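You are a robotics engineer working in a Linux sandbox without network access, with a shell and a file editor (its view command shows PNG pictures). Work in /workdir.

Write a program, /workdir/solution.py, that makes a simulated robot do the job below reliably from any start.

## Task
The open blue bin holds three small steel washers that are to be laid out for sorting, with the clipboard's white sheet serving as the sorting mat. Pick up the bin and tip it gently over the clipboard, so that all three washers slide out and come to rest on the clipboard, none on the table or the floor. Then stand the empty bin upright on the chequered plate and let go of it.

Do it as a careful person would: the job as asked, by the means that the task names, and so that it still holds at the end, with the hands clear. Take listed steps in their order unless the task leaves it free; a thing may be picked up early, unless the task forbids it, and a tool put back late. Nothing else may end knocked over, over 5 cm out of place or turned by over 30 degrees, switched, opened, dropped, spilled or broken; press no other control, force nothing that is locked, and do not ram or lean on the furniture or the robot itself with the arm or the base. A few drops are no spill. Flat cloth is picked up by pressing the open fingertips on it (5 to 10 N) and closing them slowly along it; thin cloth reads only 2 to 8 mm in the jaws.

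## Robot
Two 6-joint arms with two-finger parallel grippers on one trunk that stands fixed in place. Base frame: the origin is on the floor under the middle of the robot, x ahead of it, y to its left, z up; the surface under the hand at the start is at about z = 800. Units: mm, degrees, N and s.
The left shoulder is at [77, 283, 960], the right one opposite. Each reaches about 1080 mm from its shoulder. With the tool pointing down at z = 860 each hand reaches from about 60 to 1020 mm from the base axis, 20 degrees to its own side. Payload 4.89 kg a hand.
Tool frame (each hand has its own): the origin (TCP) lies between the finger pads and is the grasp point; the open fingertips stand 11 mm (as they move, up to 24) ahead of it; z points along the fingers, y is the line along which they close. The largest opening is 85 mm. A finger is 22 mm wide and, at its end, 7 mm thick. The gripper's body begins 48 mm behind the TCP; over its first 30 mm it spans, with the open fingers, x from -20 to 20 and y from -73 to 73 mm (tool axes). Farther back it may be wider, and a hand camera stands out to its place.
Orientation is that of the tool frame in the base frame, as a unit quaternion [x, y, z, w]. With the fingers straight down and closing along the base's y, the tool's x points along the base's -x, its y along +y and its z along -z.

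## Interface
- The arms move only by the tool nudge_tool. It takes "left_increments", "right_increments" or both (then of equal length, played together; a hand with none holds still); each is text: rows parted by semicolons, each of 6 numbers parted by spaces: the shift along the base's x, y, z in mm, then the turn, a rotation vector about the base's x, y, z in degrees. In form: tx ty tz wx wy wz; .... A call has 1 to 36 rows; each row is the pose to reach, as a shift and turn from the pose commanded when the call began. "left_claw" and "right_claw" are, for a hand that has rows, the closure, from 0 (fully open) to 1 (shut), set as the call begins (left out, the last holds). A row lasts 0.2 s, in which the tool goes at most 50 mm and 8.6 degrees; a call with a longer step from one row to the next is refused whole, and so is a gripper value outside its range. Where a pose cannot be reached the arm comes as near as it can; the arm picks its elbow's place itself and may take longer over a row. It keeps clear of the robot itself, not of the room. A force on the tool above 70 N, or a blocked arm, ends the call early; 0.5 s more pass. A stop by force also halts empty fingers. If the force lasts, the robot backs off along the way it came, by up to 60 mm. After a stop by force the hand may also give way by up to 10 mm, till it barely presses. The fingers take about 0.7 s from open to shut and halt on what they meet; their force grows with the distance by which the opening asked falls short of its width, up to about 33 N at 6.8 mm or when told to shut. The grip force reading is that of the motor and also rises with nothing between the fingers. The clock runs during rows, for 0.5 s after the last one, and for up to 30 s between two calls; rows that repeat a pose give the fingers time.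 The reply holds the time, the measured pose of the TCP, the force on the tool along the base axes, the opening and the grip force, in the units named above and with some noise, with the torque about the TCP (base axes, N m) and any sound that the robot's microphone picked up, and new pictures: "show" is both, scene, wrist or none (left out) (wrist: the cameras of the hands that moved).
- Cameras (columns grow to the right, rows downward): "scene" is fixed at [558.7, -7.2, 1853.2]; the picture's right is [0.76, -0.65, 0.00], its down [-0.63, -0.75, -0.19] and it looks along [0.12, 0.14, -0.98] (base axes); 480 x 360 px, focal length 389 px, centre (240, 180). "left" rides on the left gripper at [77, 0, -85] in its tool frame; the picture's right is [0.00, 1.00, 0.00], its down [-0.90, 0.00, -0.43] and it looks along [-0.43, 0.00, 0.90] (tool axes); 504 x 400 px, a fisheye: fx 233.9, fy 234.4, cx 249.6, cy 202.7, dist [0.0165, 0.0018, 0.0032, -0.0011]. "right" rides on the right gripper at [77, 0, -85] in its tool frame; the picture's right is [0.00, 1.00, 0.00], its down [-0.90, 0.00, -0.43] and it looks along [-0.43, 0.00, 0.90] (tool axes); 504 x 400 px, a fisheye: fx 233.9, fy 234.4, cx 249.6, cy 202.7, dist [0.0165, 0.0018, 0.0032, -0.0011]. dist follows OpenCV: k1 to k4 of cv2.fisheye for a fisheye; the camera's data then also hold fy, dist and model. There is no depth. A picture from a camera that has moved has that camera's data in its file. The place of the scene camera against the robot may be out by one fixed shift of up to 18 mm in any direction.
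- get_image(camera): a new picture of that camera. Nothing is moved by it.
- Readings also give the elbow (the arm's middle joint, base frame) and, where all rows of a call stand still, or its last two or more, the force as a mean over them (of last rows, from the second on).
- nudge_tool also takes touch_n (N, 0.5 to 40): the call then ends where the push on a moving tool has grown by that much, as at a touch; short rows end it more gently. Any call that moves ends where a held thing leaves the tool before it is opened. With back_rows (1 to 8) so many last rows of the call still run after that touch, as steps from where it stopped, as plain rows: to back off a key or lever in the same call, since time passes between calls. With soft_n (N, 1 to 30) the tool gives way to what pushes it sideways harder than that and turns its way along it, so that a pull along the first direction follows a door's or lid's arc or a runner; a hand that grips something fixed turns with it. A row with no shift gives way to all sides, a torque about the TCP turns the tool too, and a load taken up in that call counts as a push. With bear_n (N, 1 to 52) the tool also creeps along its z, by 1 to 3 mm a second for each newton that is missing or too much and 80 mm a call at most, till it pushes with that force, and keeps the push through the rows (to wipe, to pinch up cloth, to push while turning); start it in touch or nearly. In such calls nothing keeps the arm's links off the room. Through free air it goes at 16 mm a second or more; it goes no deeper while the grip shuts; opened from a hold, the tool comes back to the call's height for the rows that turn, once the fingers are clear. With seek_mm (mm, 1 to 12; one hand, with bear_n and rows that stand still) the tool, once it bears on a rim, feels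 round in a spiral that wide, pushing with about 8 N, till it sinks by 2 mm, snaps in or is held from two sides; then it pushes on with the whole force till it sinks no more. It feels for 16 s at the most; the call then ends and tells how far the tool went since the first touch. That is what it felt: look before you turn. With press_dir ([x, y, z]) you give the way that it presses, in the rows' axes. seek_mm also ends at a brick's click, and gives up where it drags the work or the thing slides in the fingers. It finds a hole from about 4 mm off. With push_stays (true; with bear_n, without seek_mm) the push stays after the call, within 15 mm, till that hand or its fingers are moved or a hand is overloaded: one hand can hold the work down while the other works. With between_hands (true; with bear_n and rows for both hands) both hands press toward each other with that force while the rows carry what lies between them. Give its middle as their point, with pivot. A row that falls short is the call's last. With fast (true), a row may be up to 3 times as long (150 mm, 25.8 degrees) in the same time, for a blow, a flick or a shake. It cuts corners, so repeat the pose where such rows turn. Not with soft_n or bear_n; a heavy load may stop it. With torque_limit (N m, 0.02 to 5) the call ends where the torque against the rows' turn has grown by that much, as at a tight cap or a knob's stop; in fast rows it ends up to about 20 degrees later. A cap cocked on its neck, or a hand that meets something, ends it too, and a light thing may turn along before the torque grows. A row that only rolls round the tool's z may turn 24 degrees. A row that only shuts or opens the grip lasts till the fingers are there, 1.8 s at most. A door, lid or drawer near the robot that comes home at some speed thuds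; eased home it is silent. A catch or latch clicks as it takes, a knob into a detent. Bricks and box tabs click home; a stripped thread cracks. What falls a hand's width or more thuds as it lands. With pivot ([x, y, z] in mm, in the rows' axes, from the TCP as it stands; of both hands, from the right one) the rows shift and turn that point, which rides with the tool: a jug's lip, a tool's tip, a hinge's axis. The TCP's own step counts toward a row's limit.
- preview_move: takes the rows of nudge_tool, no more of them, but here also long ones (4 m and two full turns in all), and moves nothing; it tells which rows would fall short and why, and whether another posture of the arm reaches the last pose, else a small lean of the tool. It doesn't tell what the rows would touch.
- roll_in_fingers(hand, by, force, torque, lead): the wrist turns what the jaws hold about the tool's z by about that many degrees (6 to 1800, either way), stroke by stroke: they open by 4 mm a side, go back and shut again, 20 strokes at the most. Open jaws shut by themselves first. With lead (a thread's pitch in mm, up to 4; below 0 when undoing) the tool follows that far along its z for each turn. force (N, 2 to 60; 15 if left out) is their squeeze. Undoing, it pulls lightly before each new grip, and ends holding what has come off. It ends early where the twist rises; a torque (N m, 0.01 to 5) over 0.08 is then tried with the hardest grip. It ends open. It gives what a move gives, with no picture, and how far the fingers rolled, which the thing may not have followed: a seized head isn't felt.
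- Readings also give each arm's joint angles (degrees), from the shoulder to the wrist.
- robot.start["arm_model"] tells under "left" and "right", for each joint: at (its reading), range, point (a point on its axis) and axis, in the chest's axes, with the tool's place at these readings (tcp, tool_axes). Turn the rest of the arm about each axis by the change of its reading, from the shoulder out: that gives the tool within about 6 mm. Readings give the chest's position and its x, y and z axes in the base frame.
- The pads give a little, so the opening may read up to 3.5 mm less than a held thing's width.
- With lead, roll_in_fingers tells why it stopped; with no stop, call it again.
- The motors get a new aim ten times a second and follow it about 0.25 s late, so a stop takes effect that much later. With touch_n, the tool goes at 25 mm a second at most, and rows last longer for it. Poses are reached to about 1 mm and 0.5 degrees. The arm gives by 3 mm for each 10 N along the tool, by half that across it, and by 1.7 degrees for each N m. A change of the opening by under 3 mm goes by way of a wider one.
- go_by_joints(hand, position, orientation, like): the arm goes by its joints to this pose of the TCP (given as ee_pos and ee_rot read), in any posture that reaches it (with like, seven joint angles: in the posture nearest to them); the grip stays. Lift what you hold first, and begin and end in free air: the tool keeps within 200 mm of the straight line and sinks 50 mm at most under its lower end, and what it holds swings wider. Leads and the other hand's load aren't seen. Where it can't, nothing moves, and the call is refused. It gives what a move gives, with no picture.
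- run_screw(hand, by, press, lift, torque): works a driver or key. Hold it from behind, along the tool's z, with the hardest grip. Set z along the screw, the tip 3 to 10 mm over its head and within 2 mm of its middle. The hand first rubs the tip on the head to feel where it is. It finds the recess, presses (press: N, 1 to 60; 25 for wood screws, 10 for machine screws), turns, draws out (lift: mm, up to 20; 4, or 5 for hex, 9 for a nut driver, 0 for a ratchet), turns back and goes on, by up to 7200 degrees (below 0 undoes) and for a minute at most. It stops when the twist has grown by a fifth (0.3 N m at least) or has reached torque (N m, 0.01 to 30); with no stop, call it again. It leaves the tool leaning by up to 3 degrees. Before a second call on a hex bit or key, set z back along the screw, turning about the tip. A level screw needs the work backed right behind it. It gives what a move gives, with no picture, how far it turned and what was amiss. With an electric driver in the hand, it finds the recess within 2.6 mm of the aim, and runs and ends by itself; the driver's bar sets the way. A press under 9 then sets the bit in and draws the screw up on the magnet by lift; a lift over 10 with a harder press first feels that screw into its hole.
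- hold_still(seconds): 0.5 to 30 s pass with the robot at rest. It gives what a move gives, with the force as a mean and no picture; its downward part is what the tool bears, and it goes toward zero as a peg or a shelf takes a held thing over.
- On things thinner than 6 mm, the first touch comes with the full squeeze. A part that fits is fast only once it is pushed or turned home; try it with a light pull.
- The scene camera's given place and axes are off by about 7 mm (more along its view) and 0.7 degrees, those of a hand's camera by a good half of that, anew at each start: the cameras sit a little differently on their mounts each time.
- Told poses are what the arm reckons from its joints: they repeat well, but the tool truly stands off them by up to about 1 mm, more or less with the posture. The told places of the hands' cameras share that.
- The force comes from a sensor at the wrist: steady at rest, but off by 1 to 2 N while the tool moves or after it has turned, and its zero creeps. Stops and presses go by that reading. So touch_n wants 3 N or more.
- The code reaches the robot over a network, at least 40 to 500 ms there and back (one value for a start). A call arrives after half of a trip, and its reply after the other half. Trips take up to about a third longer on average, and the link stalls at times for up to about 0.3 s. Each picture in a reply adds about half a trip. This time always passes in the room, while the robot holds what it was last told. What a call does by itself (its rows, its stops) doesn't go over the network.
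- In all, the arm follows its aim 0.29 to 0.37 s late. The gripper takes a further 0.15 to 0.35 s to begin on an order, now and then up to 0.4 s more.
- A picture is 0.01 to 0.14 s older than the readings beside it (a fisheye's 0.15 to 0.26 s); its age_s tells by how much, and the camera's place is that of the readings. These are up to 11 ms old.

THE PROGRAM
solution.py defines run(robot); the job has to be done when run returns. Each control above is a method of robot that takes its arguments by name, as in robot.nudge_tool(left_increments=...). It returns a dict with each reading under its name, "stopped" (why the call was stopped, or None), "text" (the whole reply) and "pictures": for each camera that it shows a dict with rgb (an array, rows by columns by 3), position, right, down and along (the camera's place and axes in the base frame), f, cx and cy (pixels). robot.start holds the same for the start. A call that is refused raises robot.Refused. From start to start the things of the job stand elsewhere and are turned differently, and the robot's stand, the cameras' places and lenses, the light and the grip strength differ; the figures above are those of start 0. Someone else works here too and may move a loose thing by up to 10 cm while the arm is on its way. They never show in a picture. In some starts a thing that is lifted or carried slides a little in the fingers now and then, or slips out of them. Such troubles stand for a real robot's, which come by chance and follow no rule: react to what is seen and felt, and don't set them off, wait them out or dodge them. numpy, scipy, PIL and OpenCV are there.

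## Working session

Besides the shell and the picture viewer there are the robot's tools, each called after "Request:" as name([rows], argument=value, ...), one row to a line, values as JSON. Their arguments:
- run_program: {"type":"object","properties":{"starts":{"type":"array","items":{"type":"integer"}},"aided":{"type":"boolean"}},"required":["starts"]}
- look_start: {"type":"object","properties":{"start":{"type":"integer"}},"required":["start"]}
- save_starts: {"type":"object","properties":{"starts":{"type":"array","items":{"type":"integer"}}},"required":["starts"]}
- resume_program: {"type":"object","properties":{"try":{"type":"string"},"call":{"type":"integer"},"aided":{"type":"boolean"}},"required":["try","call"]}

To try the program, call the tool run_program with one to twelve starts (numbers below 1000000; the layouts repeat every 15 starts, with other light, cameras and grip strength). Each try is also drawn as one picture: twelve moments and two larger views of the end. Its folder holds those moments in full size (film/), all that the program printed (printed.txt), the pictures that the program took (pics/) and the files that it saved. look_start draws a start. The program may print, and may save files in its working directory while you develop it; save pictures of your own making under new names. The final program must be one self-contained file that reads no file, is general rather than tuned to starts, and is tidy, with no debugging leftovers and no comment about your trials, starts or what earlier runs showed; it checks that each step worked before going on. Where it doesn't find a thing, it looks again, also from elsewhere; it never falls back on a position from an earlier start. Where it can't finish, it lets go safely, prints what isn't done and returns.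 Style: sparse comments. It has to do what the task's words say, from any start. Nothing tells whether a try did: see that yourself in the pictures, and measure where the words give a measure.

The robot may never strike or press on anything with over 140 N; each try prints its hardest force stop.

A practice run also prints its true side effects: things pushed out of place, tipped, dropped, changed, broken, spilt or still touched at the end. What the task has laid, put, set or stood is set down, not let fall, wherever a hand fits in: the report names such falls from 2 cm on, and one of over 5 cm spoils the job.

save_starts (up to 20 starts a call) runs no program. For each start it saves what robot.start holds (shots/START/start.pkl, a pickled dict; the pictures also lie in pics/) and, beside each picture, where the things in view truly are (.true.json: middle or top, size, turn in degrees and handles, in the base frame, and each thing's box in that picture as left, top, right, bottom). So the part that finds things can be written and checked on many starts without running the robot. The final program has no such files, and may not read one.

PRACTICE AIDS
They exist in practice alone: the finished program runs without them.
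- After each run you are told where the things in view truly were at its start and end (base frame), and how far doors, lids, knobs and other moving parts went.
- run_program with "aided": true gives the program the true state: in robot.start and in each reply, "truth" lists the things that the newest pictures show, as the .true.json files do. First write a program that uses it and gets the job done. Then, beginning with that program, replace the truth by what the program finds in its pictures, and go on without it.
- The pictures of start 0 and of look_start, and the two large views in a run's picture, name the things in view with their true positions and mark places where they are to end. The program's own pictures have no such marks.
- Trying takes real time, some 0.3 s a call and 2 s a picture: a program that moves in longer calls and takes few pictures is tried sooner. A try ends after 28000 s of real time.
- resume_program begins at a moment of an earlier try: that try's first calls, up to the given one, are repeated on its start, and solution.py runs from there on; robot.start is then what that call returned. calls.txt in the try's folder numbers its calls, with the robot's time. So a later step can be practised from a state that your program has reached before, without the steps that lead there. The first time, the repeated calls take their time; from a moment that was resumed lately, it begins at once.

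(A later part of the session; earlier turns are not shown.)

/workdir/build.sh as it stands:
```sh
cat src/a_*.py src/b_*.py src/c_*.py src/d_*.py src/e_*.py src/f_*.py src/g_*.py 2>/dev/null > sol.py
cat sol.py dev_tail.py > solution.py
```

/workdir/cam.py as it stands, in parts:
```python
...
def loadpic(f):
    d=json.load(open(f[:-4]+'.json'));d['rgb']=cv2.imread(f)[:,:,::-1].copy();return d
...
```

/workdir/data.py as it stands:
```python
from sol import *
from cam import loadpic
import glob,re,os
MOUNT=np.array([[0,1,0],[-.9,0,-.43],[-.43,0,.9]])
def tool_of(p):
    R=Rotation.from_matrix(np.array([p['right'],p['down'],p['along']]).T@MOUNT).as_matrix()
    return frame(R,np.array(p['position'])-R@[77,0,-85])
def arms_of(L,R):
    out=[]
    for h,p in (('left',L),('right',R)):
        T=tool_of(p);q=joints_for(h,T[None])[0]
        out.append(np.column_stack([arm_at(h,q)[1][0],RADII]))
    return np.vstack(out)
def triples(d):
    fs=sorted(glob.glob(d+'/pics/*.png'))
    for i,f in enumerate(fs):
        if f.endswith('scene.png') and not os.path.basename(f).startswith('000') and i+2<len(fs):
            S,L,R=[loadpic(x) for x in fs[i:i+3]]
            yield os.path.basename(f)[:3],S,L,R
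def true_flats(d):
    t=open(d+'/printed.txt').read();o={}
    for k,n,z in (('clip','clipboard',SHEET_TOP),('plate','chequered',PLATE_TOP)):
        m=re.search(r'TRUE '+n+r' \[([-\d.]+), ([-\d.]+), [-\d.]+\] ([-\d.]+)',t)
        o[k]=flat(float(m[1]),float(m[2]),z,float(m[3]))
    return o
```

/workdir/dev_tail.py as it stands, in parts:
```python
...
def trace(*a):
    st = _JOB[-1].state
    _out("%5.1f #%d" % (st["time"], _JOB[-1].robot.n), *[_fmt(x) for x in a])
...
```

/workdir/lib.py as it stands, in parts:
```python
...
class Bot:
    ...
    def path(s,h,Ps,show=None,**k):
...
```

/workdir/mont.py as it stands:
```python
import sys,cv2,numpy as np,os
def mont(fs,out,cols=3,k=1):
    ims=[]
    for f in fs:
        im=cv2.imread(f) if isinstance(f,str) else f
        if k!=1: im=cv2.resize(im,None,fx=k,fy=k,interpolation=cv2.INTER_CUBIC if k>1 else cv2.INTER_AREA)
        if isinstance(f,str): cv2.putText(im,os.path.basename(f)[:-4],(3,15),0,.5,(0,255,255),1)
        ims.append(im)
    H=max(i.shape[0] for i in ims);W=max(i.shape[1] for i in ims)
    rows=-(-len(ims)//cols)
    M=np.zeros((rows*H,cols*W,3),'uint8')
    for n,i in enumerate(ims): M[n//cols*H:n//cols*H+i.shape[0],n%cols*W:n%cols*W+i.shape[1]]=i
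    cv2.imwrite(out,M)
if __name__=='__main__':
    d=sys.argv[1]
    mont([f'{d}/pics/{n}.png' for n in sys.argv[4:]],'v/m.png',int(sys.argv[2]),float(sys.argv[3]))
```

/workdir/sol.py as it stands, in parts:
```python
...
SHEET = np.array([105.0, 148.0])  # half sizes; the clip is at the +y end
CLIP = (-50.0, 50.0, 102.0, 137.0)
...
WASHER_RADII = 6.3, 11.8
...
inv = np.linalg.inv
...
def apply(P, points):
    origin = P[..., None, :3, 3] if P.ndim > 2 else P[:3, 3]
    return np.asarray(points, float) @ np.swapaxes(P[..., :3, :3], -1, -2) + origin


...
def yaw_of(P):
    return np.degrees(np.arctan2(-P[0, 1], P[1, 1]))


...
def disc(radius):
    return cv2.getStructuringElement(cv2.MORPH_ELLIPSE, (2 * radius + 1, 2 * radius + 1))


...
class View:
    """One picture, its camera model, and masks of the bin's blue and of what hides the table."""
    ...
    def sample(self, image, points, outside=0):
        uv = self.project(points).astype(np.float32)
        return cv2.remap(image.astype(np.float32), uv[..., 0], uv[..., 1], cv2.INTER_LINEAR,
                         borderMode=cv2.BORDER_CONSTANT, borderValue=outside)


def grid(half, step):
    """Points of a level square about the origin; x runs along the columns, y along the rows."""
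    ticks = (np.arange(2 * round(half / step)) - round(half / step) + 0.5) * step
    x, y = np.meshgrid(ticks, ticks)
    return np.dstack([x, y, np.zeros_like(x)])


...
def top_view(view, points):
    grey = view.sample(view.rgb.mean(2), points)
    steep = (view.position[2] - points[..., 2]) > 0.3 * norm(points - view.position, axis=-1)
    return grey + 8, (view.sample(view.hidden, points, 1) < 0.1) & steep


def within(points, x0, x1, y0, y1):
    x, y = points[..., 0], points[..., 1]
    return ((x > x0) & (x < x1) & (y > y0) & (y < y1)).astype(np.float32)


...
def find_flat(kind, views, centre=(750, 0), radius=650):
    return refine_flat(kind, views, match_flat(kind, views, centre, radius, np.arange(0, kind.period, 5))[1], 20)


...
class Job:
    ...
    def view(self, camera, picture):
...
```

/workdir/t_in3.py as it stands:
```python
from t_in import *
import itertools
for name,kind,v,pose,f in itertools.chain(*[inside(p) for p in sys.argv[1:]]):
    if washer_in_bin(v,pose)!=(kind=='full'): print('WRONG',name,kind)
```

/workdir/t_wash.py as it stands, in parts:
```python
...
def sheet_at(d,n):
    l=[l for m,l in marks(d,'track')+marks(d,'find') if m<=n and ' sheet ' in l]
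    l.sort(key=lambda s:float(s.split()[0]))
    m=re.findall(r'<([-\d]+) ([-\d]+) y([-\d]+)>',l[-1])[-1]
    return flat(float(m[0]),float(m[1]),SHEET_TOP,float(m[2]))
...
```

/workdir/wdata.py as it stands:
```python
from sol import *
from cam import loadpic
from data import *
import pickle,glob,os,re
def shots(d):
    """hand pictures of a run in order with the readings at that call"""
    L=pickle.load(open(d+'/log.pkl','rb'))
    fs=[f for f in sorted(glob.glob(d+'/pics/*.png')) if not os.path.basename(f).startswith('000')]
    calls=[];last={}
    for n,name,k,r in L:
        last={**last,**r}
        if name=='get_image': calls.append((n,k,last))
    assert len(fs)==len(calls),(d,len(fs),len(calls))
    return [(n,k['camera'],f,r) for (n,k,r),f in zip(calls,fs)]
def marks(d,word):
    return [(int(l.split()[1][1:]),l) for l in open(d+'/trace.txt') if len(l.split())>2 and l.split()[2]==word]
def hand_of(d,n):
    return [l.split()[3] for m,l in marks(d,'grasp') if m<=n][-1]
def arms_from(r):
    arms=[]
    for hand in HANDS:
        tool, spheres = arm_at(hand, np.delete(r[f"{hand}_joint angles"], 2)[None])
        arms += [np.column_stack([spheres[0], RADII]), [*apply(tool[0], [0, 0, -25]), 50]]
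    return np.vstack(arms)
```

View /workdir/v/m108.png

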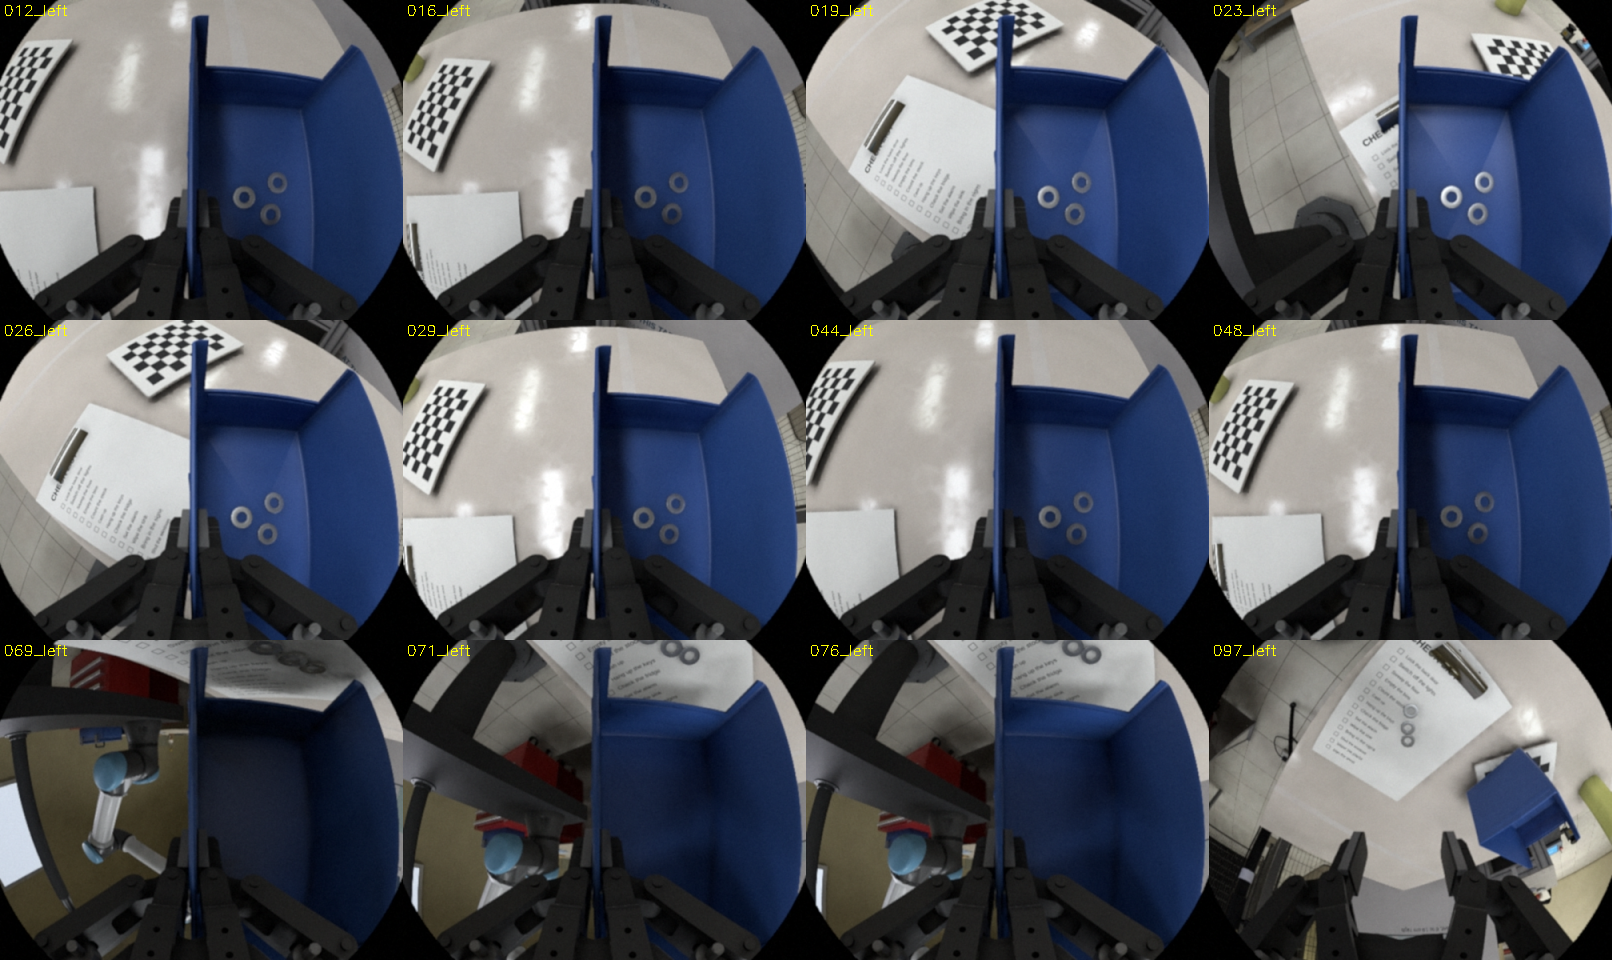

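View /workdir/runs/023_start102/film.png

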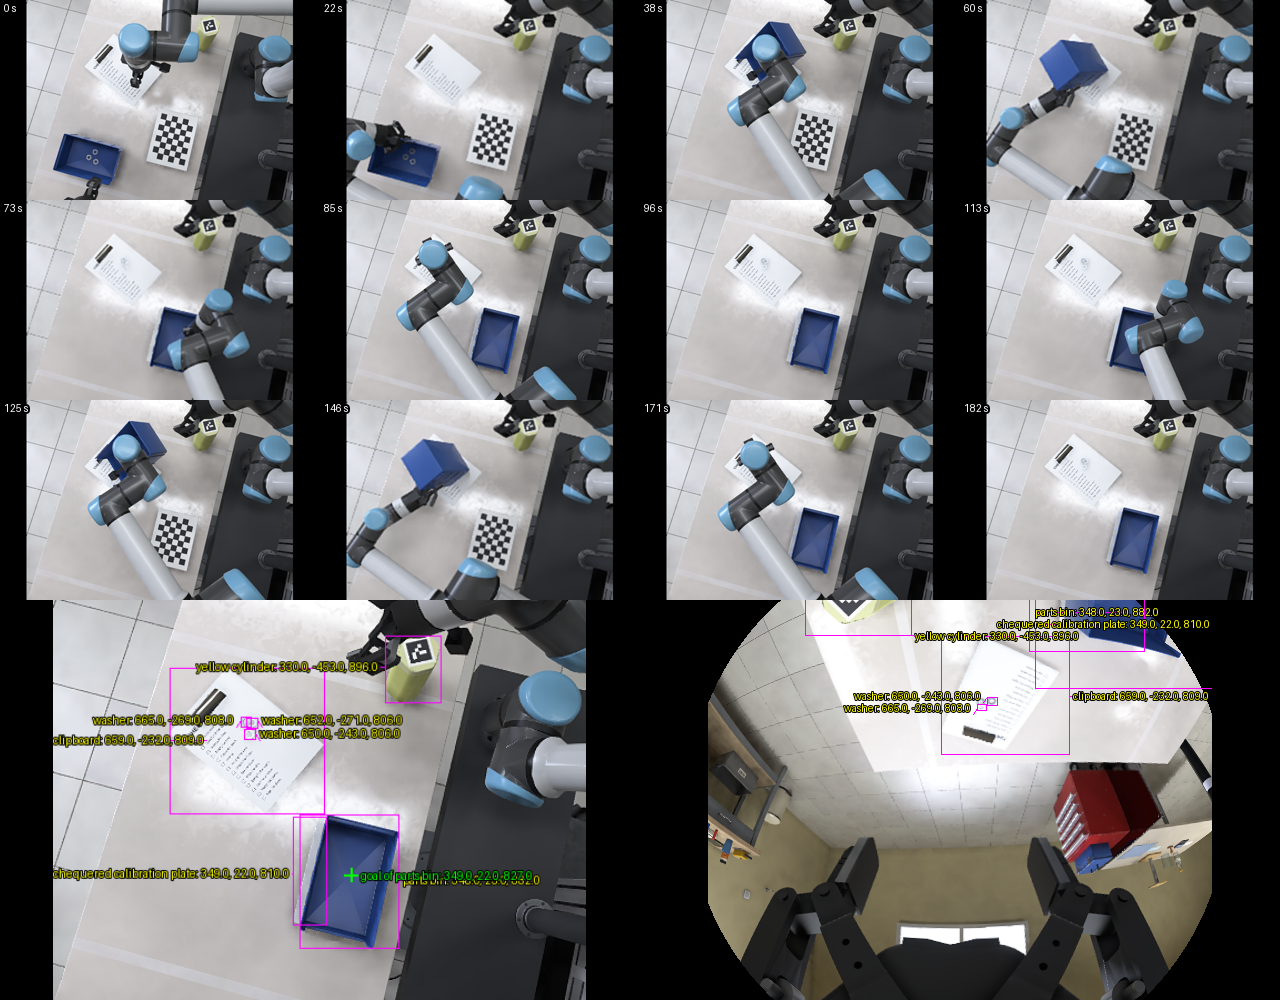

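```bash
cd /workdir && ls runs/023_start102/pics/*left.png | xargs -n1 basename | tr '\n' ' '; cat cam.py; cat src/c_flat.py | sed -n 100,122p; grep -n "trace" src/g_job.py | cut -c1-170
```

```text
000_left.png 004_left.png 007_left.png 009_left.png 013_left.png 016_left.png 019_left.png 022_left.png 026_left.png 030_left.png 034_left.png 036_left.png 039_left.png 041_left.png 045_left.png 048_left.png 052_left.png 058_left.png 062_left.png 066_left.png 071_left.png 074_left.png 078_left.png 080_left.png 083_left.png 086_left.png 089_left.png 093_left.png 097_left.png 101_left.png 105_left.png 107_left.png 110_left.png 112_left.png 115_left.png 118_left.png 121_left.png 127_left.png 130_left.png 134_left.png 138_left.png from lib import *
import glob
def loadpic(f):
    d=json.load(open(f[:-4]+'.json'));d['rgb']=cv2.imread(f)[:,:,::-1].copy();return d
class Cam:
    def __init__(s,p):
        s.rgb=p['rgb'];s.pos=np.array(p['position'],float)
        s.R=Ro.from_matrix(np.array([p['right'],p['down'],p['along']],float).T).as_matrix()
        s.f=np.array([p['f'],p.get('fy',p['f'])]);s.c=np.array([p['cx'],p['cy']])
        s.k=np.array(p['dist']) if p.get('model')=='fisheye' else None
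    def proj(s,X):
        v=(np.asarray(X,float)-s.pos)@s.R
        if s.k is None: return v[...,:2]/np.maximum(v[...,2:],1e-6)*s.f+s.c
        r=np.hypot(v[...,0],v[...,1])+1e-9;t=np.arctan2(r,v[...,2]);t2=t*t
        td=t*(1+t2*(s.k[0]+t2*(s.k[1]+t2*(s.k[2]+t2*s.k[3]))))
        return v[...,:2]*(td/r)[...,None]*s.f+s.c
    def ray(s,uv):
        m=(np.asarray(uv,float)-s.c)/s.f
        if s.k is None: v=np.concatenate([m,np.ones_like(m[...,:1])],-1)
        else:
            td=np.linalg.norm(m,axis=-1)+1e-9;t=td.copy()
            for _ in range(5):
                t2=t*t;t=td/(1+t2*(s.k[0]+t2*(s.k[1]+t2*(s.k[2]+t2*s.k[3]))))
            v=np.concatenate([m*(np.sin(t)/td)[...,None],np.cos(t)[...,None]],-1)
        return (v/np.linalg.norm(v,axis=-1,keepdims=True))@s.R.T
    def onz(s,uv,z):
        d=s.ray(uv);return s.pos+d*((z-s.pos[2])/d[...,2])[...,None]
def tri(obs):
    A=np.zeros((3,3));b=np.zeros(3)
    for c,uv in obs:
        d=c.ray(uv);M=np.eye(3)-np.outer(d,d);A+=M;b+=M@c.pos
    return np.linalg.solve(A,b)
def truth(st):
    o={}
    for c in ['scene','left','right']:
        for t in json.load(open(f'shots/{st}/pics/000_{c}.true.json'))['things']:
            for n,k in [('parts bin','bin'),('clipboard','clip'),('chequered','plate'),('yellow','post'),('clamp knob','knob')]:
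                if n in t['name']: o[k]=t
    return o
def start(st): return pickle.load(open(f'shots/{st}/start.pkl','rb'))
def refine_flat(kind, views, pose, radius):
    return match_flat(kind, views, pose[:2, 3], radius, yaw_of(pose) + np.arange(-3, 4))


def find_flat(kind, views, centre=(750, 0), radius=650):
    return refine_flat(kind, views, match_flat(kind, views, centre, radius, np.arange(0, kind.period, 5))[1], 20)


def count_washers(view, sheet):
    """Number of rings of a washer's size on the sheet, told by the direction of their two edges."""
    local = grid(160, 1.0)
    points = apply(sheet, (local + [0, 0, 2]).reshape(-1, 3)).reshape(local.shape)
    in_bin = cv2.morphologyEx(view.blue.astype(np.uint8), cv2.MORPH_CLOSE, disc(15))
    gy, gx = np.gradient(np.log(cv2.GaussianBlur(top_view(view, points)[0], (0, 0), 0.6)))
    edges = (gx + 1j * gy) ** 2 / (gx ** 2 + gy ** 2 + 0.012 ** 2) * (view.sample(in_bin, points, 1) < 0.1)
    offsets = np.add.outer(1j * np.arange(-16, 17), np.arange(-16, 17))
    rims = [np.exp(-(np.abs(offsets) - radius) ** 2 / 2) for radius in WASHER_RADII]
    ring = np.mean([rim / rim.sum() for rim in rims], 0) * np.exp(2j * np.angle(offsets))
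    score = cv2.filter2D(edges.real, -1, ring.real) + cv2.filter2D(edges.imag, -1, ring.imag)
    score *= within(local, -SHEET[0], SHEET[0], -SHEET[1], CLIP[2] - 22)
    return int(((score == cv2.dilate(score, disc(6))) & (score > 0.43)).sum())


70:            trace("travel", planner.hand, cost)
107:                trace("find bin", quality, pose)
112:                    trace("find", name, score, pose)
141:        trace("track", name, stayed, moved, pose)
149:        trace("refit", quality, pose)
171:        trace("hold", quality, self.held(), self.grip)
207:            trace("stuck", cost, better)
220:        trace("grasp", planner.hand, grip, self.bin, self.sheet, self.plate, self.post)
233:        trace("down", bool(touched), short, self.tool()[2, 3])
241:        trace("closed", quality, seen, inv(seen) @ tool, self.state["left_finger_gap"])
259:            trace("stopped", stopped[:100])
297:            trace("lowered", bool(touched), self.held())
337:            trace("to sheet", _, way)
374:            trace("washers", self.washers, reached)
389:            trace("to plate", _, None if bins is None else bins[-1])
412:                    trace("recount", lean, self.washers)
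425:        trace("last fit", quality, moved_by(self.bin, pose))
430:        trace("result", self.washers, off, self.bin)
450:                trace("regrasp")
```

```bash
cd /workdir && sh build.sh >/dev/null && python3 final.py && cmp solution.py final_v1.py && cat > t_w4.py <<'E'
from sol import *
from cam import loadpic
from mont import mont
import sys,glob
NOARM=np.array([[0,0,-5000,1.0]])
def score_map(view,sheet):
    local = grid(160, 1.0)
    points = apply(sheet, (local + [0, 0, 2]).reshape(-1, 3)).reshape(local.shape)
    in_bin = cv2.morphologyEx(view.blue.astype(np.uint8), cv2.MORPH_CLOSE, disc(15))
    grey=top_view(view, points)[0]
    gy, gx = np.gradient(np.log(cv2.GaussianBlur(grey, (0, 0), 0.6)))
    edges = (gx + 1j * gy) ** 2 / (gx ** 2 + gy ** 2 + 0.012 ** 2) * (view.sample(in_bin, points, 1) < 0.1)
    offsets = np.add.outer(1j * np.arange(-16, 17), np.arange(-16, 17))
    rims = [np.exp(-(np.abs(offsets) - radius) ** 2 / 2) for radius in WASHER_RADII]
    ring = np.mean([rim / rim.sum() for rim in rims], 0) * np.exp(2j * np.angle(offsets))
    score = cv2.filter2D(edges.real, -1, ring.real) + cv2.filter2D(edges.imag, -1, ring.imag)
    score *= within(local, -SHEET[0], SHEET[0], -SHEET[1], CLIP[2] - 22)
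    return grey,score
if __name__=='__main__':
    d=sys.argv[1];ims=[]
    sheet=None
    for n in sys.argv[2:]:
        v=View(loadpic(f'{d}/pics/{n}.png'),NOARM)
        if sheet is None: s,sheet=find_flat(Sheet,[v]);print(s,sheet[:2,3],yaw_of(sheet))
        grey,score=score_map(v,sheet)
        pk=np.argwhere((score==cv2.dilate(score,disc(6)))&(score>0.1))
        pk=sorted(pk,key=lambda p:-score[tuple(p)])[:5]
        print(n,[(tuple(map(int,p)),round(float(score[tuple(p)]),2)) for p in pk])
        c=np.clip(pk[0],50,270)
        g=grey[c[0]-50:c[0]+50,c[1]-50:c[1]+50]
        g=(g-g.min())/(g.max()-g.min())*255
        im=cv2.cvtColor(g.astype('uint8'),cv2.COLOR_GRAY2BGR)
        ims.append(cv2.resize(im,None,fx=4,fy=4,interpolation=cv2.INTER_CUBIC))
    mont(ims,'v/m.png',4)
E
python3 t_w4.py runs/023_start102 058_left 062_left 066_left 036_left 041_left 107_left 130_left 134_left
```

```text
unused global _
1199 lines; trace False False False
0.06319130212068558 [ 670. -244.] -115.99999999999999
058_left [((111, 236), 0.42), ((232, 110), 0.4), ((98, 264), 0.36), ((86, 232), 0.36), ((141, 252), 0.33)]
062_left [((171, 190), 0.51), ((157, 198), 0.46), ((144, 173), 0.43), ((48, 81), 0.29), ((201, 77), 0.29)]
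066_left [((140, 171), 0.51), ((171, 192), 0.47), ((153, 197), 0.38), ((77, 80), 0.27), ((31, 81), 0.26)]
036_left [((162, 188), 0.72), ((136, 168), 0.64), ((149, 194), 0.34), ((219, 136), 0.26), ((18, 129), 0.21)]
041_left [((162, 188), 0.75), ((136, 167), 0.61), ((149, 194), 0.34), ((220, 135), 0.27), ((157, 128), 0.21)]
107_left [((162, 188), 0.73), ((135, 168), 0.62), ((149, 194), 0.37), ((219, 141), 0.24), ((49, 134), 0.2)]
130_left [((172, 190), 0.52), ((144, 173), 0.44), ((158, 198), 0.4), ((155, 78), 0.27), ((48, 81), 0.27)]
134_left [((173, 193), 0.55), ((140, 171), 0.51), ((153, 196), 0.3), ((46, 81), 0.26), ((31, 81), 0.25)]
```

View /workdir/v/m.png

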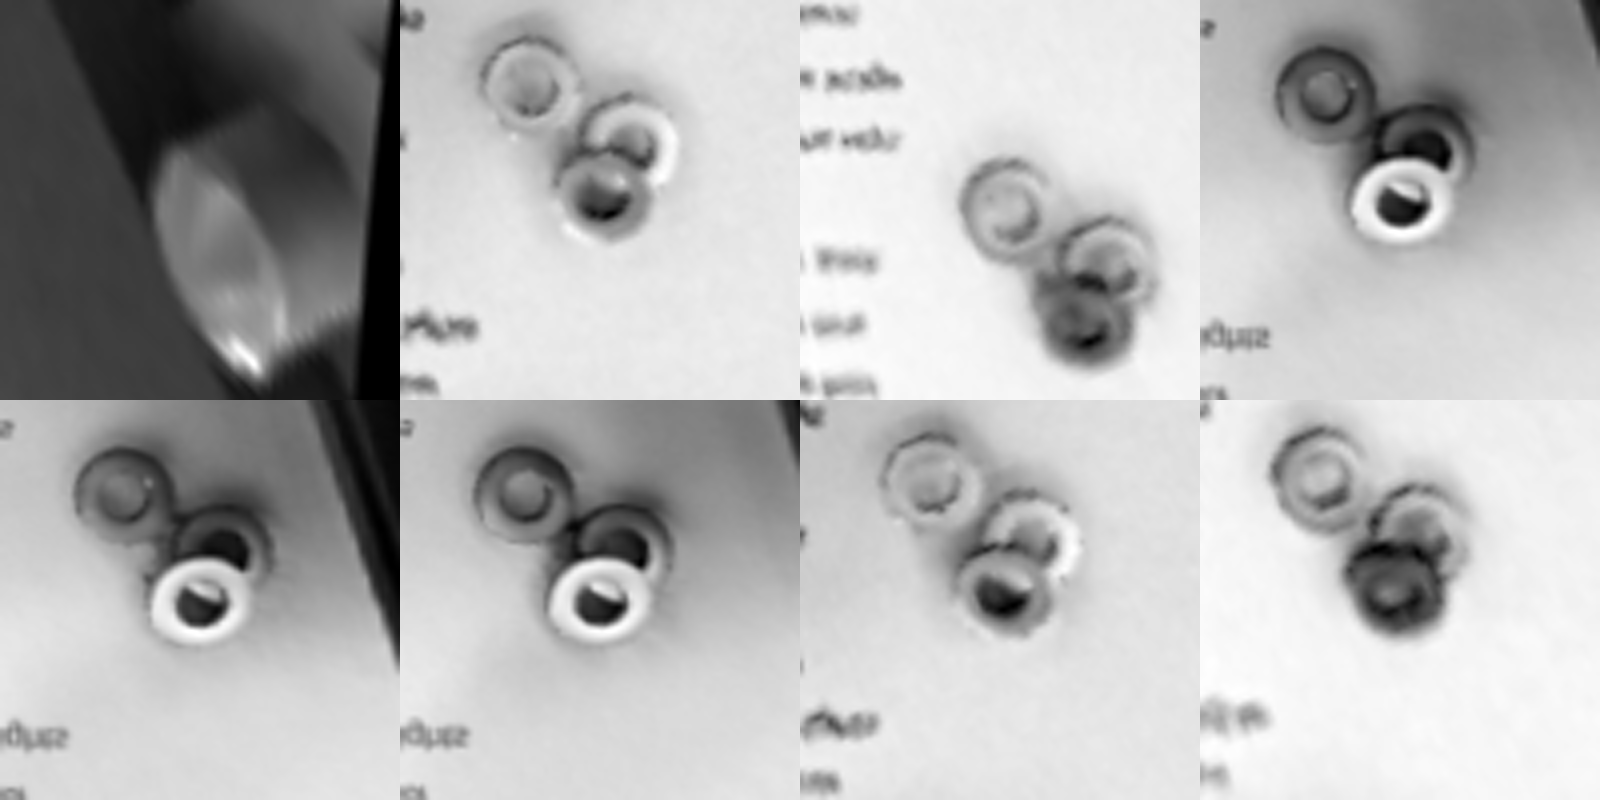

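```bash
cd /workdir && ls runs | sed 's/_start.*//' | uniq -c | tr '\n' ' '; echo; ls runs/02*/log.pkl runs/01*/log.pkl | wc -l; cat dev_tail.py; grep -h "washers\|recount" runs/02[0-2]*/trace.txt | head -60
```

```text
      1 002       1 003       2 004       2 008       2 009       6 010       6 011       1 012       8 013       1 014      12 015       1 016      12 017       1 018      12 019       1 020      12 021       2 022      12 023 
62


_JOB = []
_init = Job.__init__
def _new_init(self, robot):
    _init(self, robot); _JOB.append(self)
Job.__init__ = _new_init
def _fmt(a):
    if isinstance(a, np.ndarray) and a.shape == (4, 4):
        if tilt_of(a) < 0.01: return "<%.0f %.0f y%.0f>" % (*a[:2, 3], yaw_of(a))
        return "<%.0f %.0f %.1f y%.1f t%.1f r%.1f>" % (*a[:3, 3], yaw_of(a), tilt_of(a), np.degrees(np.arcsin(a[2, 1])))
    if isinstance(a, (float, np.floating)): return "%.2f" % a
    if isinstance(a, np.ndarray): return str(a.round(1).tolist())
    if isinstance(a, (tuple, list)): return "(" + " ".join(_fmt(x) for x in a) + ")"
    return str(a)
_LAST = {}
_LOG = []
def _out(*a):
    with open("trace.txt", "a") as f: print(*a, file=f)
def trace(*a):
    st = _JOB[-1].state
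    _out("%5.1f #%d" % (st["time"], _JOB[-1].robot.n), *[_fmt(x) for x in a])
def _watch(st):
    for t in st.get("truth") or []:
        if "size" not in t or t["name"] == "washer": continue
        key = (t["centre"], t["yaw"], t["tilt"])
        old = _LAST.get(t["name"])
        if "yellow" in t["name"]: continue
        if old is None or np.abs(np.subtract(old[0], key[0])).max() > 1.5 or abs(old[1] - key[1]) > 1.5 or abs(old[2] - key[2]) > 1.5:
            _LAST[t["name"]] = key
            _out("           TRUE", t["name"][:9], *key)
class _Spy:
    def __init__(self, robot): self._r = robot; self.n = 0
    def __getattr__(self, name):
        f = getattr(self._r, name)
        if not callable(f) or name == "Refused": return f
        def g(**k):
            self.n += 1
            r = f(**k); _watch(r)
            _LOG.append((self.n, name, k, {a: b for a, b in r.items() if a not in ("pictures", "text")}))
            return r
        return g
_run = run
def run(robot):
    import pickle
    try:
        _run(_Spy(robot))
    finally:
        pickle.dump(_LOG, open("log.pkl", "wb"))

 86.0 #49 washers 3 118.70
114.9 #70 washers 0 104.70
124.8 #75 washers 0 95.33
274.9 #167 washers 1 118.43
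286.2 #171 washers 1 120.37
314.9 #192 recount 20 3
170.1 #92 washers 2 119.55
181.3 #96 washers 2 125.27
289.8 #156 recount 20 3
 56.0 #32 washers 3 113.64
 51.7 #31 washers 4 118.57
 46.5 #30 washers 2 103.73
 54.2 #34 washers 2 103.52
 76.1 #53 recount 20 2
 79.8 #57 recount 0 2
 85.1 #61 recount 40 2
 89.3 #47 washers 3 119.64
 53.0 #31 washers 3 109.88
 51.0 #31 washers 3 118.91
 78.2 #47 washers 3 118.88
 91.5 #48 washers 3 119.46
 82.5 #48 washers 3 119.60
110.9 #63 washers 3 118.44
 47.4 #30 washers 1 99.91
 54.4 #34 washers 1 99.72
 76.5 #52 recount 20 1
 80.4 #56 recount 0 1
 85.6 #60 recount 40 1
136.6 #95 washers 3 118.65
 52.6 #31 washers 0 90.99
 59.4 #35 washers 0 94.54
 87.2 #55 recount 20 0
 91.0 #59 recount 0 0
 96.1 #63 recount 40 0
150.6 #100 washers 3 118.31
```

```bash
cd /workdir && cat > t_w5.py <<'E'
from wdata import *
from t_wash import sheet_at
import sys
from multiprocessing import Pool
def top(view,sheet):
    local = grid(160, 1.0)
    points = apply(sheet, (local + [0, 0, 2]).reshape(-1, 3)).reshape(local.shape)
    in_bin = cv2.morphologyEx(view.blue.astype(np.uint8), cv2.MORPH_CLOSE, disc(15))
    return top_view(view, points)[0], view.sample(in_bin, points, 1) < 0.1
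def one(d):
    out=[]
    try:
        S=shots(d);ws=marks(d,'washers');rc=marks(d,'recount')
        if not ws: return out
        L=pickle.load(open(d+'/log.pkl','rb'))
        n0=ws[0][0];h=hand_of(d,n0)
        mine=[s for s in S if s[1]==h and s[0]<=n0]
        sel=[('neg',mine[-3]),('neg',mine[-4])]
        for kind,ms in (('back',ws),('above',rc)):
            for n,l in ms:
                h=hand_of(d,n)
                sel.append((kind,[s for s in S if s[1]==h and s[0]<=n][-1]))
        for kind,s in sel:
            sh=sheet_at(d,s[0])
            tr=[t['centre'] for t in (s[3].get('truth') or []) if t['name']=='washer' and 'centre' in t]
            tr=[apply(inv(sh),c) for c in tr if c[2]<811]
            g,m=top(View(loadpic(s[2]),arms_from(s[3])),sh)
            out.append((d[5:],kind,s[0],g.astype(np.float16),m,np.array(tr)))
    except Exception as e: print(d,repr(e)[:80])
    return out
if __name__=='__main__':
    with Pool(4) as p: D=sum(p.map(one,sorted(os.path.dirname(f) for f in glob.glob('runs/0[12]*/trace.txt'))),[])
    pickle.dump(D,open('v/wash.pkl','wb'));print(len(D))
E
nproc; time python3 t_w5.py
```

```text
2
181
real	0m16.836s
user	0m31.703s
sys	0m0.681s
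```

```bash
cd /workdir && cat > t_w6.py <<'E'
from sol import *
import pickle,sys
from t_w5 import top,loadpic
NOARM=np.array([[0,0,-5000,1.0]])
local=grid(160,1.0)
def greedy(grey,ok,least=0.6,cut=12,n=4):
    gy, gx = np.gradient(np.log(cv2.GaussianBlur(grey.astype(np.float32), (0, 0), 0.6)))
    edges = (gx + 1j * gy) ** 2 / (gx ** 2 + gy ** 2 + 0.012 ** 2) * ok
    offsets = np.add.outer(1j * np.arange(-16, 17), np.arange(-16, 17))
    rims = [np.exp(-(np.abs(offsets) - radius) ** 2 / 2) for radius in WASHER_RADII]
    ring = np.mean([rim / rim.sum() for rim in rims], 0) * np.exp(2j * np.angle(offsets))
    free=np.ones(grey.shape);res=[]
    for i in range(n):
        score = cv2.filter2D(edges.real*free, -1, ring.real) + cv2.filter2D(edges.imag*free, -1, ring.imag)
        score/=np.maximum(cv2.filter2D(free,-1,np.abs(ring)),least)
        score *= within(local, -SHEET[0], SHEET[0], -SHEET[1], CLIP[2] - 22)
        _,best,_,c=cv2.minMaxLoc(score);res.append((round(best,2),c))
        cv2.circle(free,c,cut,0,-1)
    return res
if __name__=='__main__':
    D=pickle.load(open('v/wash.pkl','rb'))
    d='runs/023_start102'
    s,sheet=find_flat(Sheet,[View(loadpic(d+'/pics/062_left.png'),NOARM)])
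    for n in '036 041 062 066 107 130 134'.split():
        D.append(('023_102','back',int(n),*top(View(loadpic(f'{d}/pics/{n}_left.png'),NOARM),sheet),[]))
    negs=[]
    for name,kind,n,g,m,tr in D:
        r=greedy(g,m,float(sys.argv[1]),int(sys.argv[2]))
        if kind=='neg': negs.append((r[0][0],name,n))
        else: print(name,kind,n,len(tr),[a for a,_ in r])
    print(sorted(negs)[::-1][:8])
E
python3 t_w6.py 0.6 12
```

```text
014_start10 back 29 3 [0.8, 0.73, 0.71, 0.47]
015_start15 back 29 3 [0.81, 0.75, 0.6, 0.42]
015_start16 back 29 3 [0.88, 0.87, 0.85, 0.4]
015_start17 back 28 3 [0.85, 0.69, 0.64, 0.43]
015_start18 back 29 3 [0.89, 0.87, 0.85, 0.45]
015_start19 back 53 3 [0.73, 0.7, 0.5, 0.4]
015_start20 back 29 3 [0.78, 0.67, 0.61, 0.41]
015_start21 back 28 3 [0.72, 0.7, 0.62, 0.39]
015_start22 back 29 3 [0.74, 0.66, 0.61, 0.41]
015_start23 back 29 3 [0.93, 0.87, 0.78, 0.46]
015_start24 back 30 3 [0.71, 0.53, 0.51, 0.45]
015_start26 back 29 3 [0.6, 0.56, 0.55, 0.29]
015_start27 back 63 3 [0.82, 0.78, 0.77, 0.46]
016_start25 back 29 3 [0.83, 0.74, 0.7, 0.41]
017_start30 back 32 3 [0.86, 0.68, 0.61, 0.41]
017_start31 back 32 3 [0.89, 0.87, 0.62, 0.57]
017_start32 back 51 3 [0.71, 0.64, 0.39, 0.36]
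017_start32 back 55 3 [0.74, 0.51, 0.44, 0.34]
017_start34 back 32 3 [0.61, 0.47, 0.45, 0.42]
017_start35 back 34 3 [0.71, 0.68, 0.66, 0.59]
017_start36 back 44 3 [0.68, 0.67, 0.65, 0.49]
017_start37 back 47 3 [0.83, 0.74, 0.61, 0.45]
017_start38 back 30 3 [0.74, 0.62, 0.56, 0.41]
017_start39 back 43 3 [0.8, 0.65, 0.62, 0.45]
017_start43 back 29 3 [0.76, 0.7, 0.67, 0.6]
017_start43 back 33 3 [0.71, 0.69, 0.68, 0.57]
018_start48 back 29 3 [0.81, 0.81, 0.75, 0.42]
019_start45 back 52 3 [0.72, 0.72, 0.52, 0.42]
019_start46 back 78 3 [0.59, 0.39, 0.38, 0.28]
019_start46 back 82 3 [0.67, 0.34, 0.3, 0.28]
019_start46 above 98 3 [0.88, 0.87, 0.73, 0.34]
019_start47 back 92 3 [0.73, 0.63, 0.65, 0.34]
019_start50 back 76 3 [0.71, 0.71, 0.7, 0.41]
019_start51 back 29 3 [0.8, 0.73, 0.72, 0.41]
019_start52 back 29 3 [0.75, 0.61, 0.58, 0.4]
019_start53 back 29 3 [0.88, 0.86, 0.83, 0.4]
019_start53 back 33 3 [0.88, 0.83, 0.82, 0.37]
019_start53 above 48 3 [0.93, 0.79, 0.76, 0.41]
019_start54 back 34 0 [0.26, 0.22, 0.19, 0.2]
019_start54 back 38 3 [0.23, 0.19, 0.19, 0.17]
019_start54 above 53 3 [0.75, 0.65, 0.58, 0.51]
019_start55 back 121 3 [0.78, 0.66, 0.64, 0.47]
019_start56 back 28 3 [0.8, 0.74, 0.66, 0.51]
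019_start57 back 32 3 [0.69, 0.59, 0.48, 0.46]
020_start62 back 49 3 [0.68, 0.64, 0.58, 0.36]
021_start47 back 70 3 [0.33, 0.36, 0.34, 0.31]
021_start47 back 75 0 [0.15, 0.19, 0.09, 0.09]
021_start47 back 167 3 [0.79, 0.41, 0.38, 0.32]
021_start47 back 171 3 [0.77, 0.41, 0.35, 0.3]
021_start47 above 191 3 [0.83, 0.76, 0.75, 0.42]
021_start49 back 92 3 [0.56, 0.63, 0.53, 0.51]
021_start49 back 96 3 [0.52, 0.58, 0.48, 0.47]
021_start49 above 155 3 [0.79, 0.54, 0.61, 0.42]
021_start56 back 32 3 [0.73, 0.66, 0.61, 0.62]
021_start60 back 31 3 [0.75, 0.68, 0.53, 0.49]
021_start61 back 30 2 [0.85, 0.79, 0.62, 0.36]
021_start61 back 34 2 [0.87, 0.79, 0.62, 0.37]
021_start61 above 52 2 [0.89, 0.86, 0.41, 0.34]
021_start61 above 56 2 [0.65, 0.59, 0.58, 0.36]
021_start61 above 60 2 [0.84, 0.85, 0.41, 0.33]
021_start63 back 47 3 [0.64, 0.6, 0.54, 0.44]
021_start65 back 31 3 [0.65, 0.61, 0.55, 0.37]
021_start66 back 31 3 [0.74, 0.62, 0.57, 0.4]
021_start67 back 47 3 [0.7, 0.67, 0.51, 0.38]
021_start68 back 48 3 [0.64, 0.59, 0.5, 0.38]
021_start72 back 48 3 [0.75, 0.65, 0.63, 0.57]
021_start74 back 63 3 [0.84, 0.8, 0.68, 0.48]
022_start61 back 30 1 [0.9, 0.62, 0.49, 0.29]
022_start61 back 34 1 [0.93, 0.64, 0.42, 0.29]
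022_start61 back 95 3 [0.94, 0.75, 0.5, 0.5]
022_start61 above 51 1 [0.97, 0.42, 0.37, 0.33]
022_start61 above 55 1 [0.88, 0.61, 0.41, 0.33]
022_start61 above 59 1 [0.96, 0.42, 0.4, 0.33]
022_start77 back 31 0 [0.26, 0.28, 0.26, 0.25]
022_start77 back 35 0 [0.27, 0.26, 0.25, 0.23]
022_start77 back 100 3 [0.8, 0.68, 0.62, 0.41]
022_start77 above 54 0 [0.27, 0.27, 0.26, 0.27]
022_start77 above 58 0 [0.27, 0.28, 0.3, 0.25]
022_start77 above 62 0 [0.28, 0.3, 0.3, 0.29]
023_102 back 36 0 [0.72, 0.64, 0.59, 0.53]
023_102 back 41 0 [0.74, 0.6, 0.56, 0.54]
023_102 back 62 0 [0.5, 0.58, 0.43, 0.43]
023_102 back 66 0 [0.52, 0.48, 0.42, 0.31]
023_102 back 107 0 [0.71, 0.63, 0.55, 0.54]
023_102 back 130 0 [0.51, 0.46, 0.43, 0.38]
023_102 back 134 0 [0.56, 0.52, 0.36, 0.47]
[(0.8, '021_start49', 88), (0.76, '019_start55', 116), (0.74, '019_start50', 71), (0.73, '021_start74', 58), (0.39, '019_start53', 24), (0.36, '021_start47', 55), (0.36, '017_start39', 34), (0.36, '017_start37', 38)]
```

```bash
cd /workdir && python3 - <<'E'
s=open('t_w6.py').read()
s=s.replace("free=np.ones(grey.shape);res=[]","free=np.ones(grey.shape);res=[];room=within(local, -SHEET[0], SHEET[0], -SHEET[1], CLIP[2] - 22)")
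s=s.replace("score *= within(local, -SHEET[0], SHEET[0], -SHEET[1], CLIP[2] - 22)","score *= room")
s=s.replace("cv2.circle(free,c,cut,0,-1)","cv2.circle(free,c,cut,0,-1);cv2.circle(room,c,EX,0,-1)")
s=s.replace("local=grid(160,1.0)","local=grid(160,1.0);EX=9")
s=s[:s.index("    negs=[]")]+'''    import itertools
    for least,cut,EX in itertools.product((0.5,0.6,0.7),(12,13,14,15),(7,10)):
        pos=[];neg=[];o=[]
        for name,kind,n,g,m,tr in D:
            if kind=='neg': continue
            r=[a for a,_ in greedy(g,m,least,cut)]
            k=len(tr)
            if name=='023_102': o.append(min(r[:3])); neg.append(r[3]); continue
            neg.append(r[k])
            if k==3: pos.append(min(r[:3]))
        print(least,cut,EX,'neg',np.sort(neg)[::-1][:6],'pos>.43',(np.array(pos)>.43).sum(),len(pos),o)
'''
open('t_w6.py','w').write(s)
E
python3 t_w6.py
```

```text
0.5 12 7 neg [0.76 0.75 0.75 0.74 0.73 0.72] pos>.43 56 62 [0.64, 0.6, 0.43, 0.42, 0.63, 0.43, 0.39]
0.5 12 10 neg [0.62 0.61 0.58 0.57 0.57 0.56] pos>.43 55 62 [0.59, 0.56, 0.43, 0.42, 0.55, 0.43, 0.36]
0.5 13 7 neg [0.71 0.69 0.68 0.68 0.68 0.68] pos>.43 55 62 [0.64, 0.6, 0.43, 0.46, 0.61, 0.43, 0.41]
0.5 13 10 neg [0.69 0.67 0.64 0.63 0.62 0.6 ] pos>.43 55 62 [0.64, 0.6, 0.43, 0.46, 0.61, 0.43, 0.39]
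0.5 14 7 neg [0.66 0.64 0.62 0.62 0.62 0.61] pos>.43 55 62 [0.64, 0.6, 0.43, 0.48, 0.63, 0.43, 0.41]
0.5 14 10 neg [0.66 0.62 0.62 0.62 0.61 0.61] pos>.43 55 62 [0.64, 0.6, 0.43, 0.48, 0.63, 0.43, 0.41]
0.5 15 7 neg [0.59 0.57 0.55 0.54 0.54 0.54] pos>.43 55 62 [0.64, 0.6, 0.43, 0.48, 0.63, 0.43, 0.44]
0.5 15 10 neg [0.59 0.57 0.55 0.54 0.54 0.54] pos>.43 55 62 [0.64, 0.6, 0.43, 0.48, 0.63, 0.43, 0.44]
0.6 12 7 neg [0.64 0.62 0.62 0.62 0.62 0.61] pos>.43 55 62 [0.59, 0.56, 0.43, 0.42, 0.55, 0.43, 0.36]
0.6 12 10 neg [0.59 0.58 0.55 0.55 0.55 0.54] pos>.43 55 62 [0.59, 0.56, 0.43, 0.42, 0.55, 0.43, 0.35]
0.6 13 7 neg [0.59 0.58 0.57 0.57 0.57 0.56] pos>.43 55 62 [0.64, 0.6, 0.43, 0.46, 0.61, 0.43, 0.36]
0.6 13 10 neg [0.59 0.57 0.55 0.54 0.53 0.52] pos>.43 55 62 [0.64, 0.6, 0.43, 0.46, 0.61, 0.43, 0.36]
0.6 14 7 neg [0.55 0.53 0.52 0.52 0.51 0.51] pos>.43 55 62 [0.64, 0.6, 0.43, 0.48, 0.63, 0.43, 0.4]
0.6 14 10 neg [0.55 0.52 0.52 0.51 0.51 0.51] pos>.43 55 62 [0.64, 0.6, 0.43, 0.48, 0.63, 0.43, 0.4]
0.6 15 7 neg [0.49 0.47 0.46 0.45 0.45 0.45] pos>.43 55 62 [0.6, 0.59, 0.43, 0.48, 0.6, 0.42, 0.44]
0.6 15 10 neg [0.49 0.47 0.46 0.45 0.45 0.45] pos>.43 55 62 [0.6, 0.59, 0.43, 0.48, 0.6, 0.42, 0.44]
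0.7 12 7 neg [0.56 0.55 0.54 0.53 0.53 0.53] pos>.43 55 62 [0.56, 0.54, 0.43, 0.42, 0.54, 0.43, 0.32]
0.7 12 10 neg [0.51 0.5  0.47 0.47 0.47 0.46] pos>.43 55 62 [0.56, 0.54, 0.43, 0.42, 0.54, 0.43, 0.32]
0.7 13 7 neg [0.51 0.5  0.49 0.49 0.49 0.48] pos>.43 55 62 [0.58, 0.57, 0.43, 0.46, 0.57, 0.43, 0.36]
0.7 13 10 neg [0.5  0.49 0.48 0.47 0.46 0.45] pos>.43 55 62 [0.58, 0.57, 0.43, 0.46, 0.57, 0.43, 0.36]
0.7 14 7 neg [0.47 0.45 0.45 0.44 0.44 0.44] pos>.43 55 62 [0.55, 0.54, 0.43, 0.47, 0.55, 0.43, 0.39]
0.7 14 10 neg [0.47 0.45 0.44 0.44 0.44 0.44] pos>.43 55 62 [0.55, 0.54, 0.43, 0.47, 0.55, 0.43, 0.39]
0.7 15 7 neg [0.42 0.41 0.4  0.39 0.38 0.38] pos>.43 55 62 [0.51, 0.51, 0.43, 0.47, 0.52, 0.42, 0.4]
0.7 15 10 neg [0.42 0.41 0.4  0.39 0.38 0.38] pos>.43 55 62 [0.51, 0.51, 0.43, 0.47, 0.52, 0.42, 0.4]
```

```bash
cd /workdir && sed -i 's/itertools.product((0.5,0.6,0.7),(12,13,14,15),(7,10))/itertools.product((0.55,0.6,0.65,0.7,0.75),(15,16,17),(0,))/; s/len(pos),o)/len(pos),np.sort(pos)[5:11],o)/' t_w6.py && python3 t_w6.py
```

```text
0.55 15 0 neg [0.54 0.52 0.5  0.49 0.49 0.49] pos>.43 55 62 [0.31 0.39 0.44 0.46 0.47 0.47] [0.64, 0.6, 0.43, 0.48, 0.63, 0.43, 0.44]
0.55 16 0 neg [0.48 0.47 0.45 0.44 0.43 0.43] pos>.43 55 62 [0.3  0.39 0.44 0.46 0.47 0.47] [0.62, 0.59, 0.43, 0.48, 0.62, 0.42, 0.48]
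0.55 17 0 neg [0.41 0.41 0.39 0.38 0.38 0.36] pos>.43 55 62 [0.29 0.39 0.44 0.46 0.46 0.47] [0.55, 0.54, 0.42, 0.48, 0.55, 0.41, 0.49]
0.6 15 0 neg [0.49 0.47 0.46 0.45 0.45 0.45] pos>.43 55 62 [0.31 0.39 0.44 0.46 0.47 0.47] [0.6, 0.59, 0.43, 0.48, 0.6, 0.42, 0.44]
0.6 16 0 neg [0.44 0.43 0.41 0.4  0.39 0.39] pos>.43 55 62 [0.29 0.39 0.44 0.46 0.47 0.47] [0.57, 0.54, 0.43, 0.48, 0.57, 0.42, 0.48]
0.6 17 0 neg [0.38 0.38 0.37 0.36 0.36 0.35] pos>.43 55 62 [0.29 0.39 0.44 0.46 0.46 0.47] [0.51, 0.5, 0.42, 0.48, 0.5, 0.41, 0.47]
0.65 15 0 neg [0.45 0.44 0.43 0.41 0.41 0.41] pos>.43 55 62 [0.29 0.39 0.44 0.46 0.47 0.47] [0.55, 0.54, 0.43, 0.48, 0.56, 0.42, 0.43]
0.65 16 0 neg [0.4  0.4  0.38 0.38 0.37 0.36] pos>.43 55 62 [0.29 0.39 0.44 0.46 0.47 0.47] [0.52, 0.5, 0.43, 0.48, 0.52, 0.42, 0.44]
0.65 17 0 neg [0.38 0.36 0.35 0.35 0.35 0.35] pos>.43 55 62 [0.29 0.39 0.44 0.46 0.46 0.47] [0.47, 0.46, 0.42, 0.46, 0.47, 0.41, 0.43]
0.7 15 0 neg [0.42 0.41 0.4  0.39 0.38 0.38] pos>.43 55 62 [0.29 0.39 0.44 0.46 0.47 0.47] [0.51, 0.51, 0.43, 0.47, 0.52, 0.42, 0.4]
0.7 16 0 neg [0.38 0.38 0.37 0.36 0.35 0.35] pos>.43 55 62 [0.29 0.39 0.44 0.46 0.47 0.47] [0.49, 0.47, 0.43, 0.46, 0.49, 0.42, 0.41]
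0.7 17 0 neg [0.38 0.36 0.35 0.35 0.34 0.34] pos>.43 55 62 [0.29 0.39 0.44 0.46 0.46 0.46] [0.43, 0.43, 0.42, 0.43, 0.43, 0.41, 0.4]
0.75 15 0 neg [0.39 0.38 0.38 0.37 0.36 0.36] pos>.43 55 62 [0.29 0.39 0.44 0.46 0.47 0.47] [0.48, 0.47, 0.43, 0.44, 0.48, 0.42, 0.37]
0.75 16 0 neg [0.38 0.36 0.35 0.35 0.35 0.35] pos>.43 55 62 [0.29 0.39 0.44 0.44 0.46 0.47] [0.45, 0.44, 0.43, 0.43, 0.45, 0.42, 0.38]
0.75 17 0 neg [0.38 0.36 0.35 0.35 0.34 0.34] pos>.43 54 62 [0.29 0.39 0.43 0.44 0.45 0.46] [0.4, 0.4, 0.42, 0.4, 0.4, 0.41, 0.38]
```

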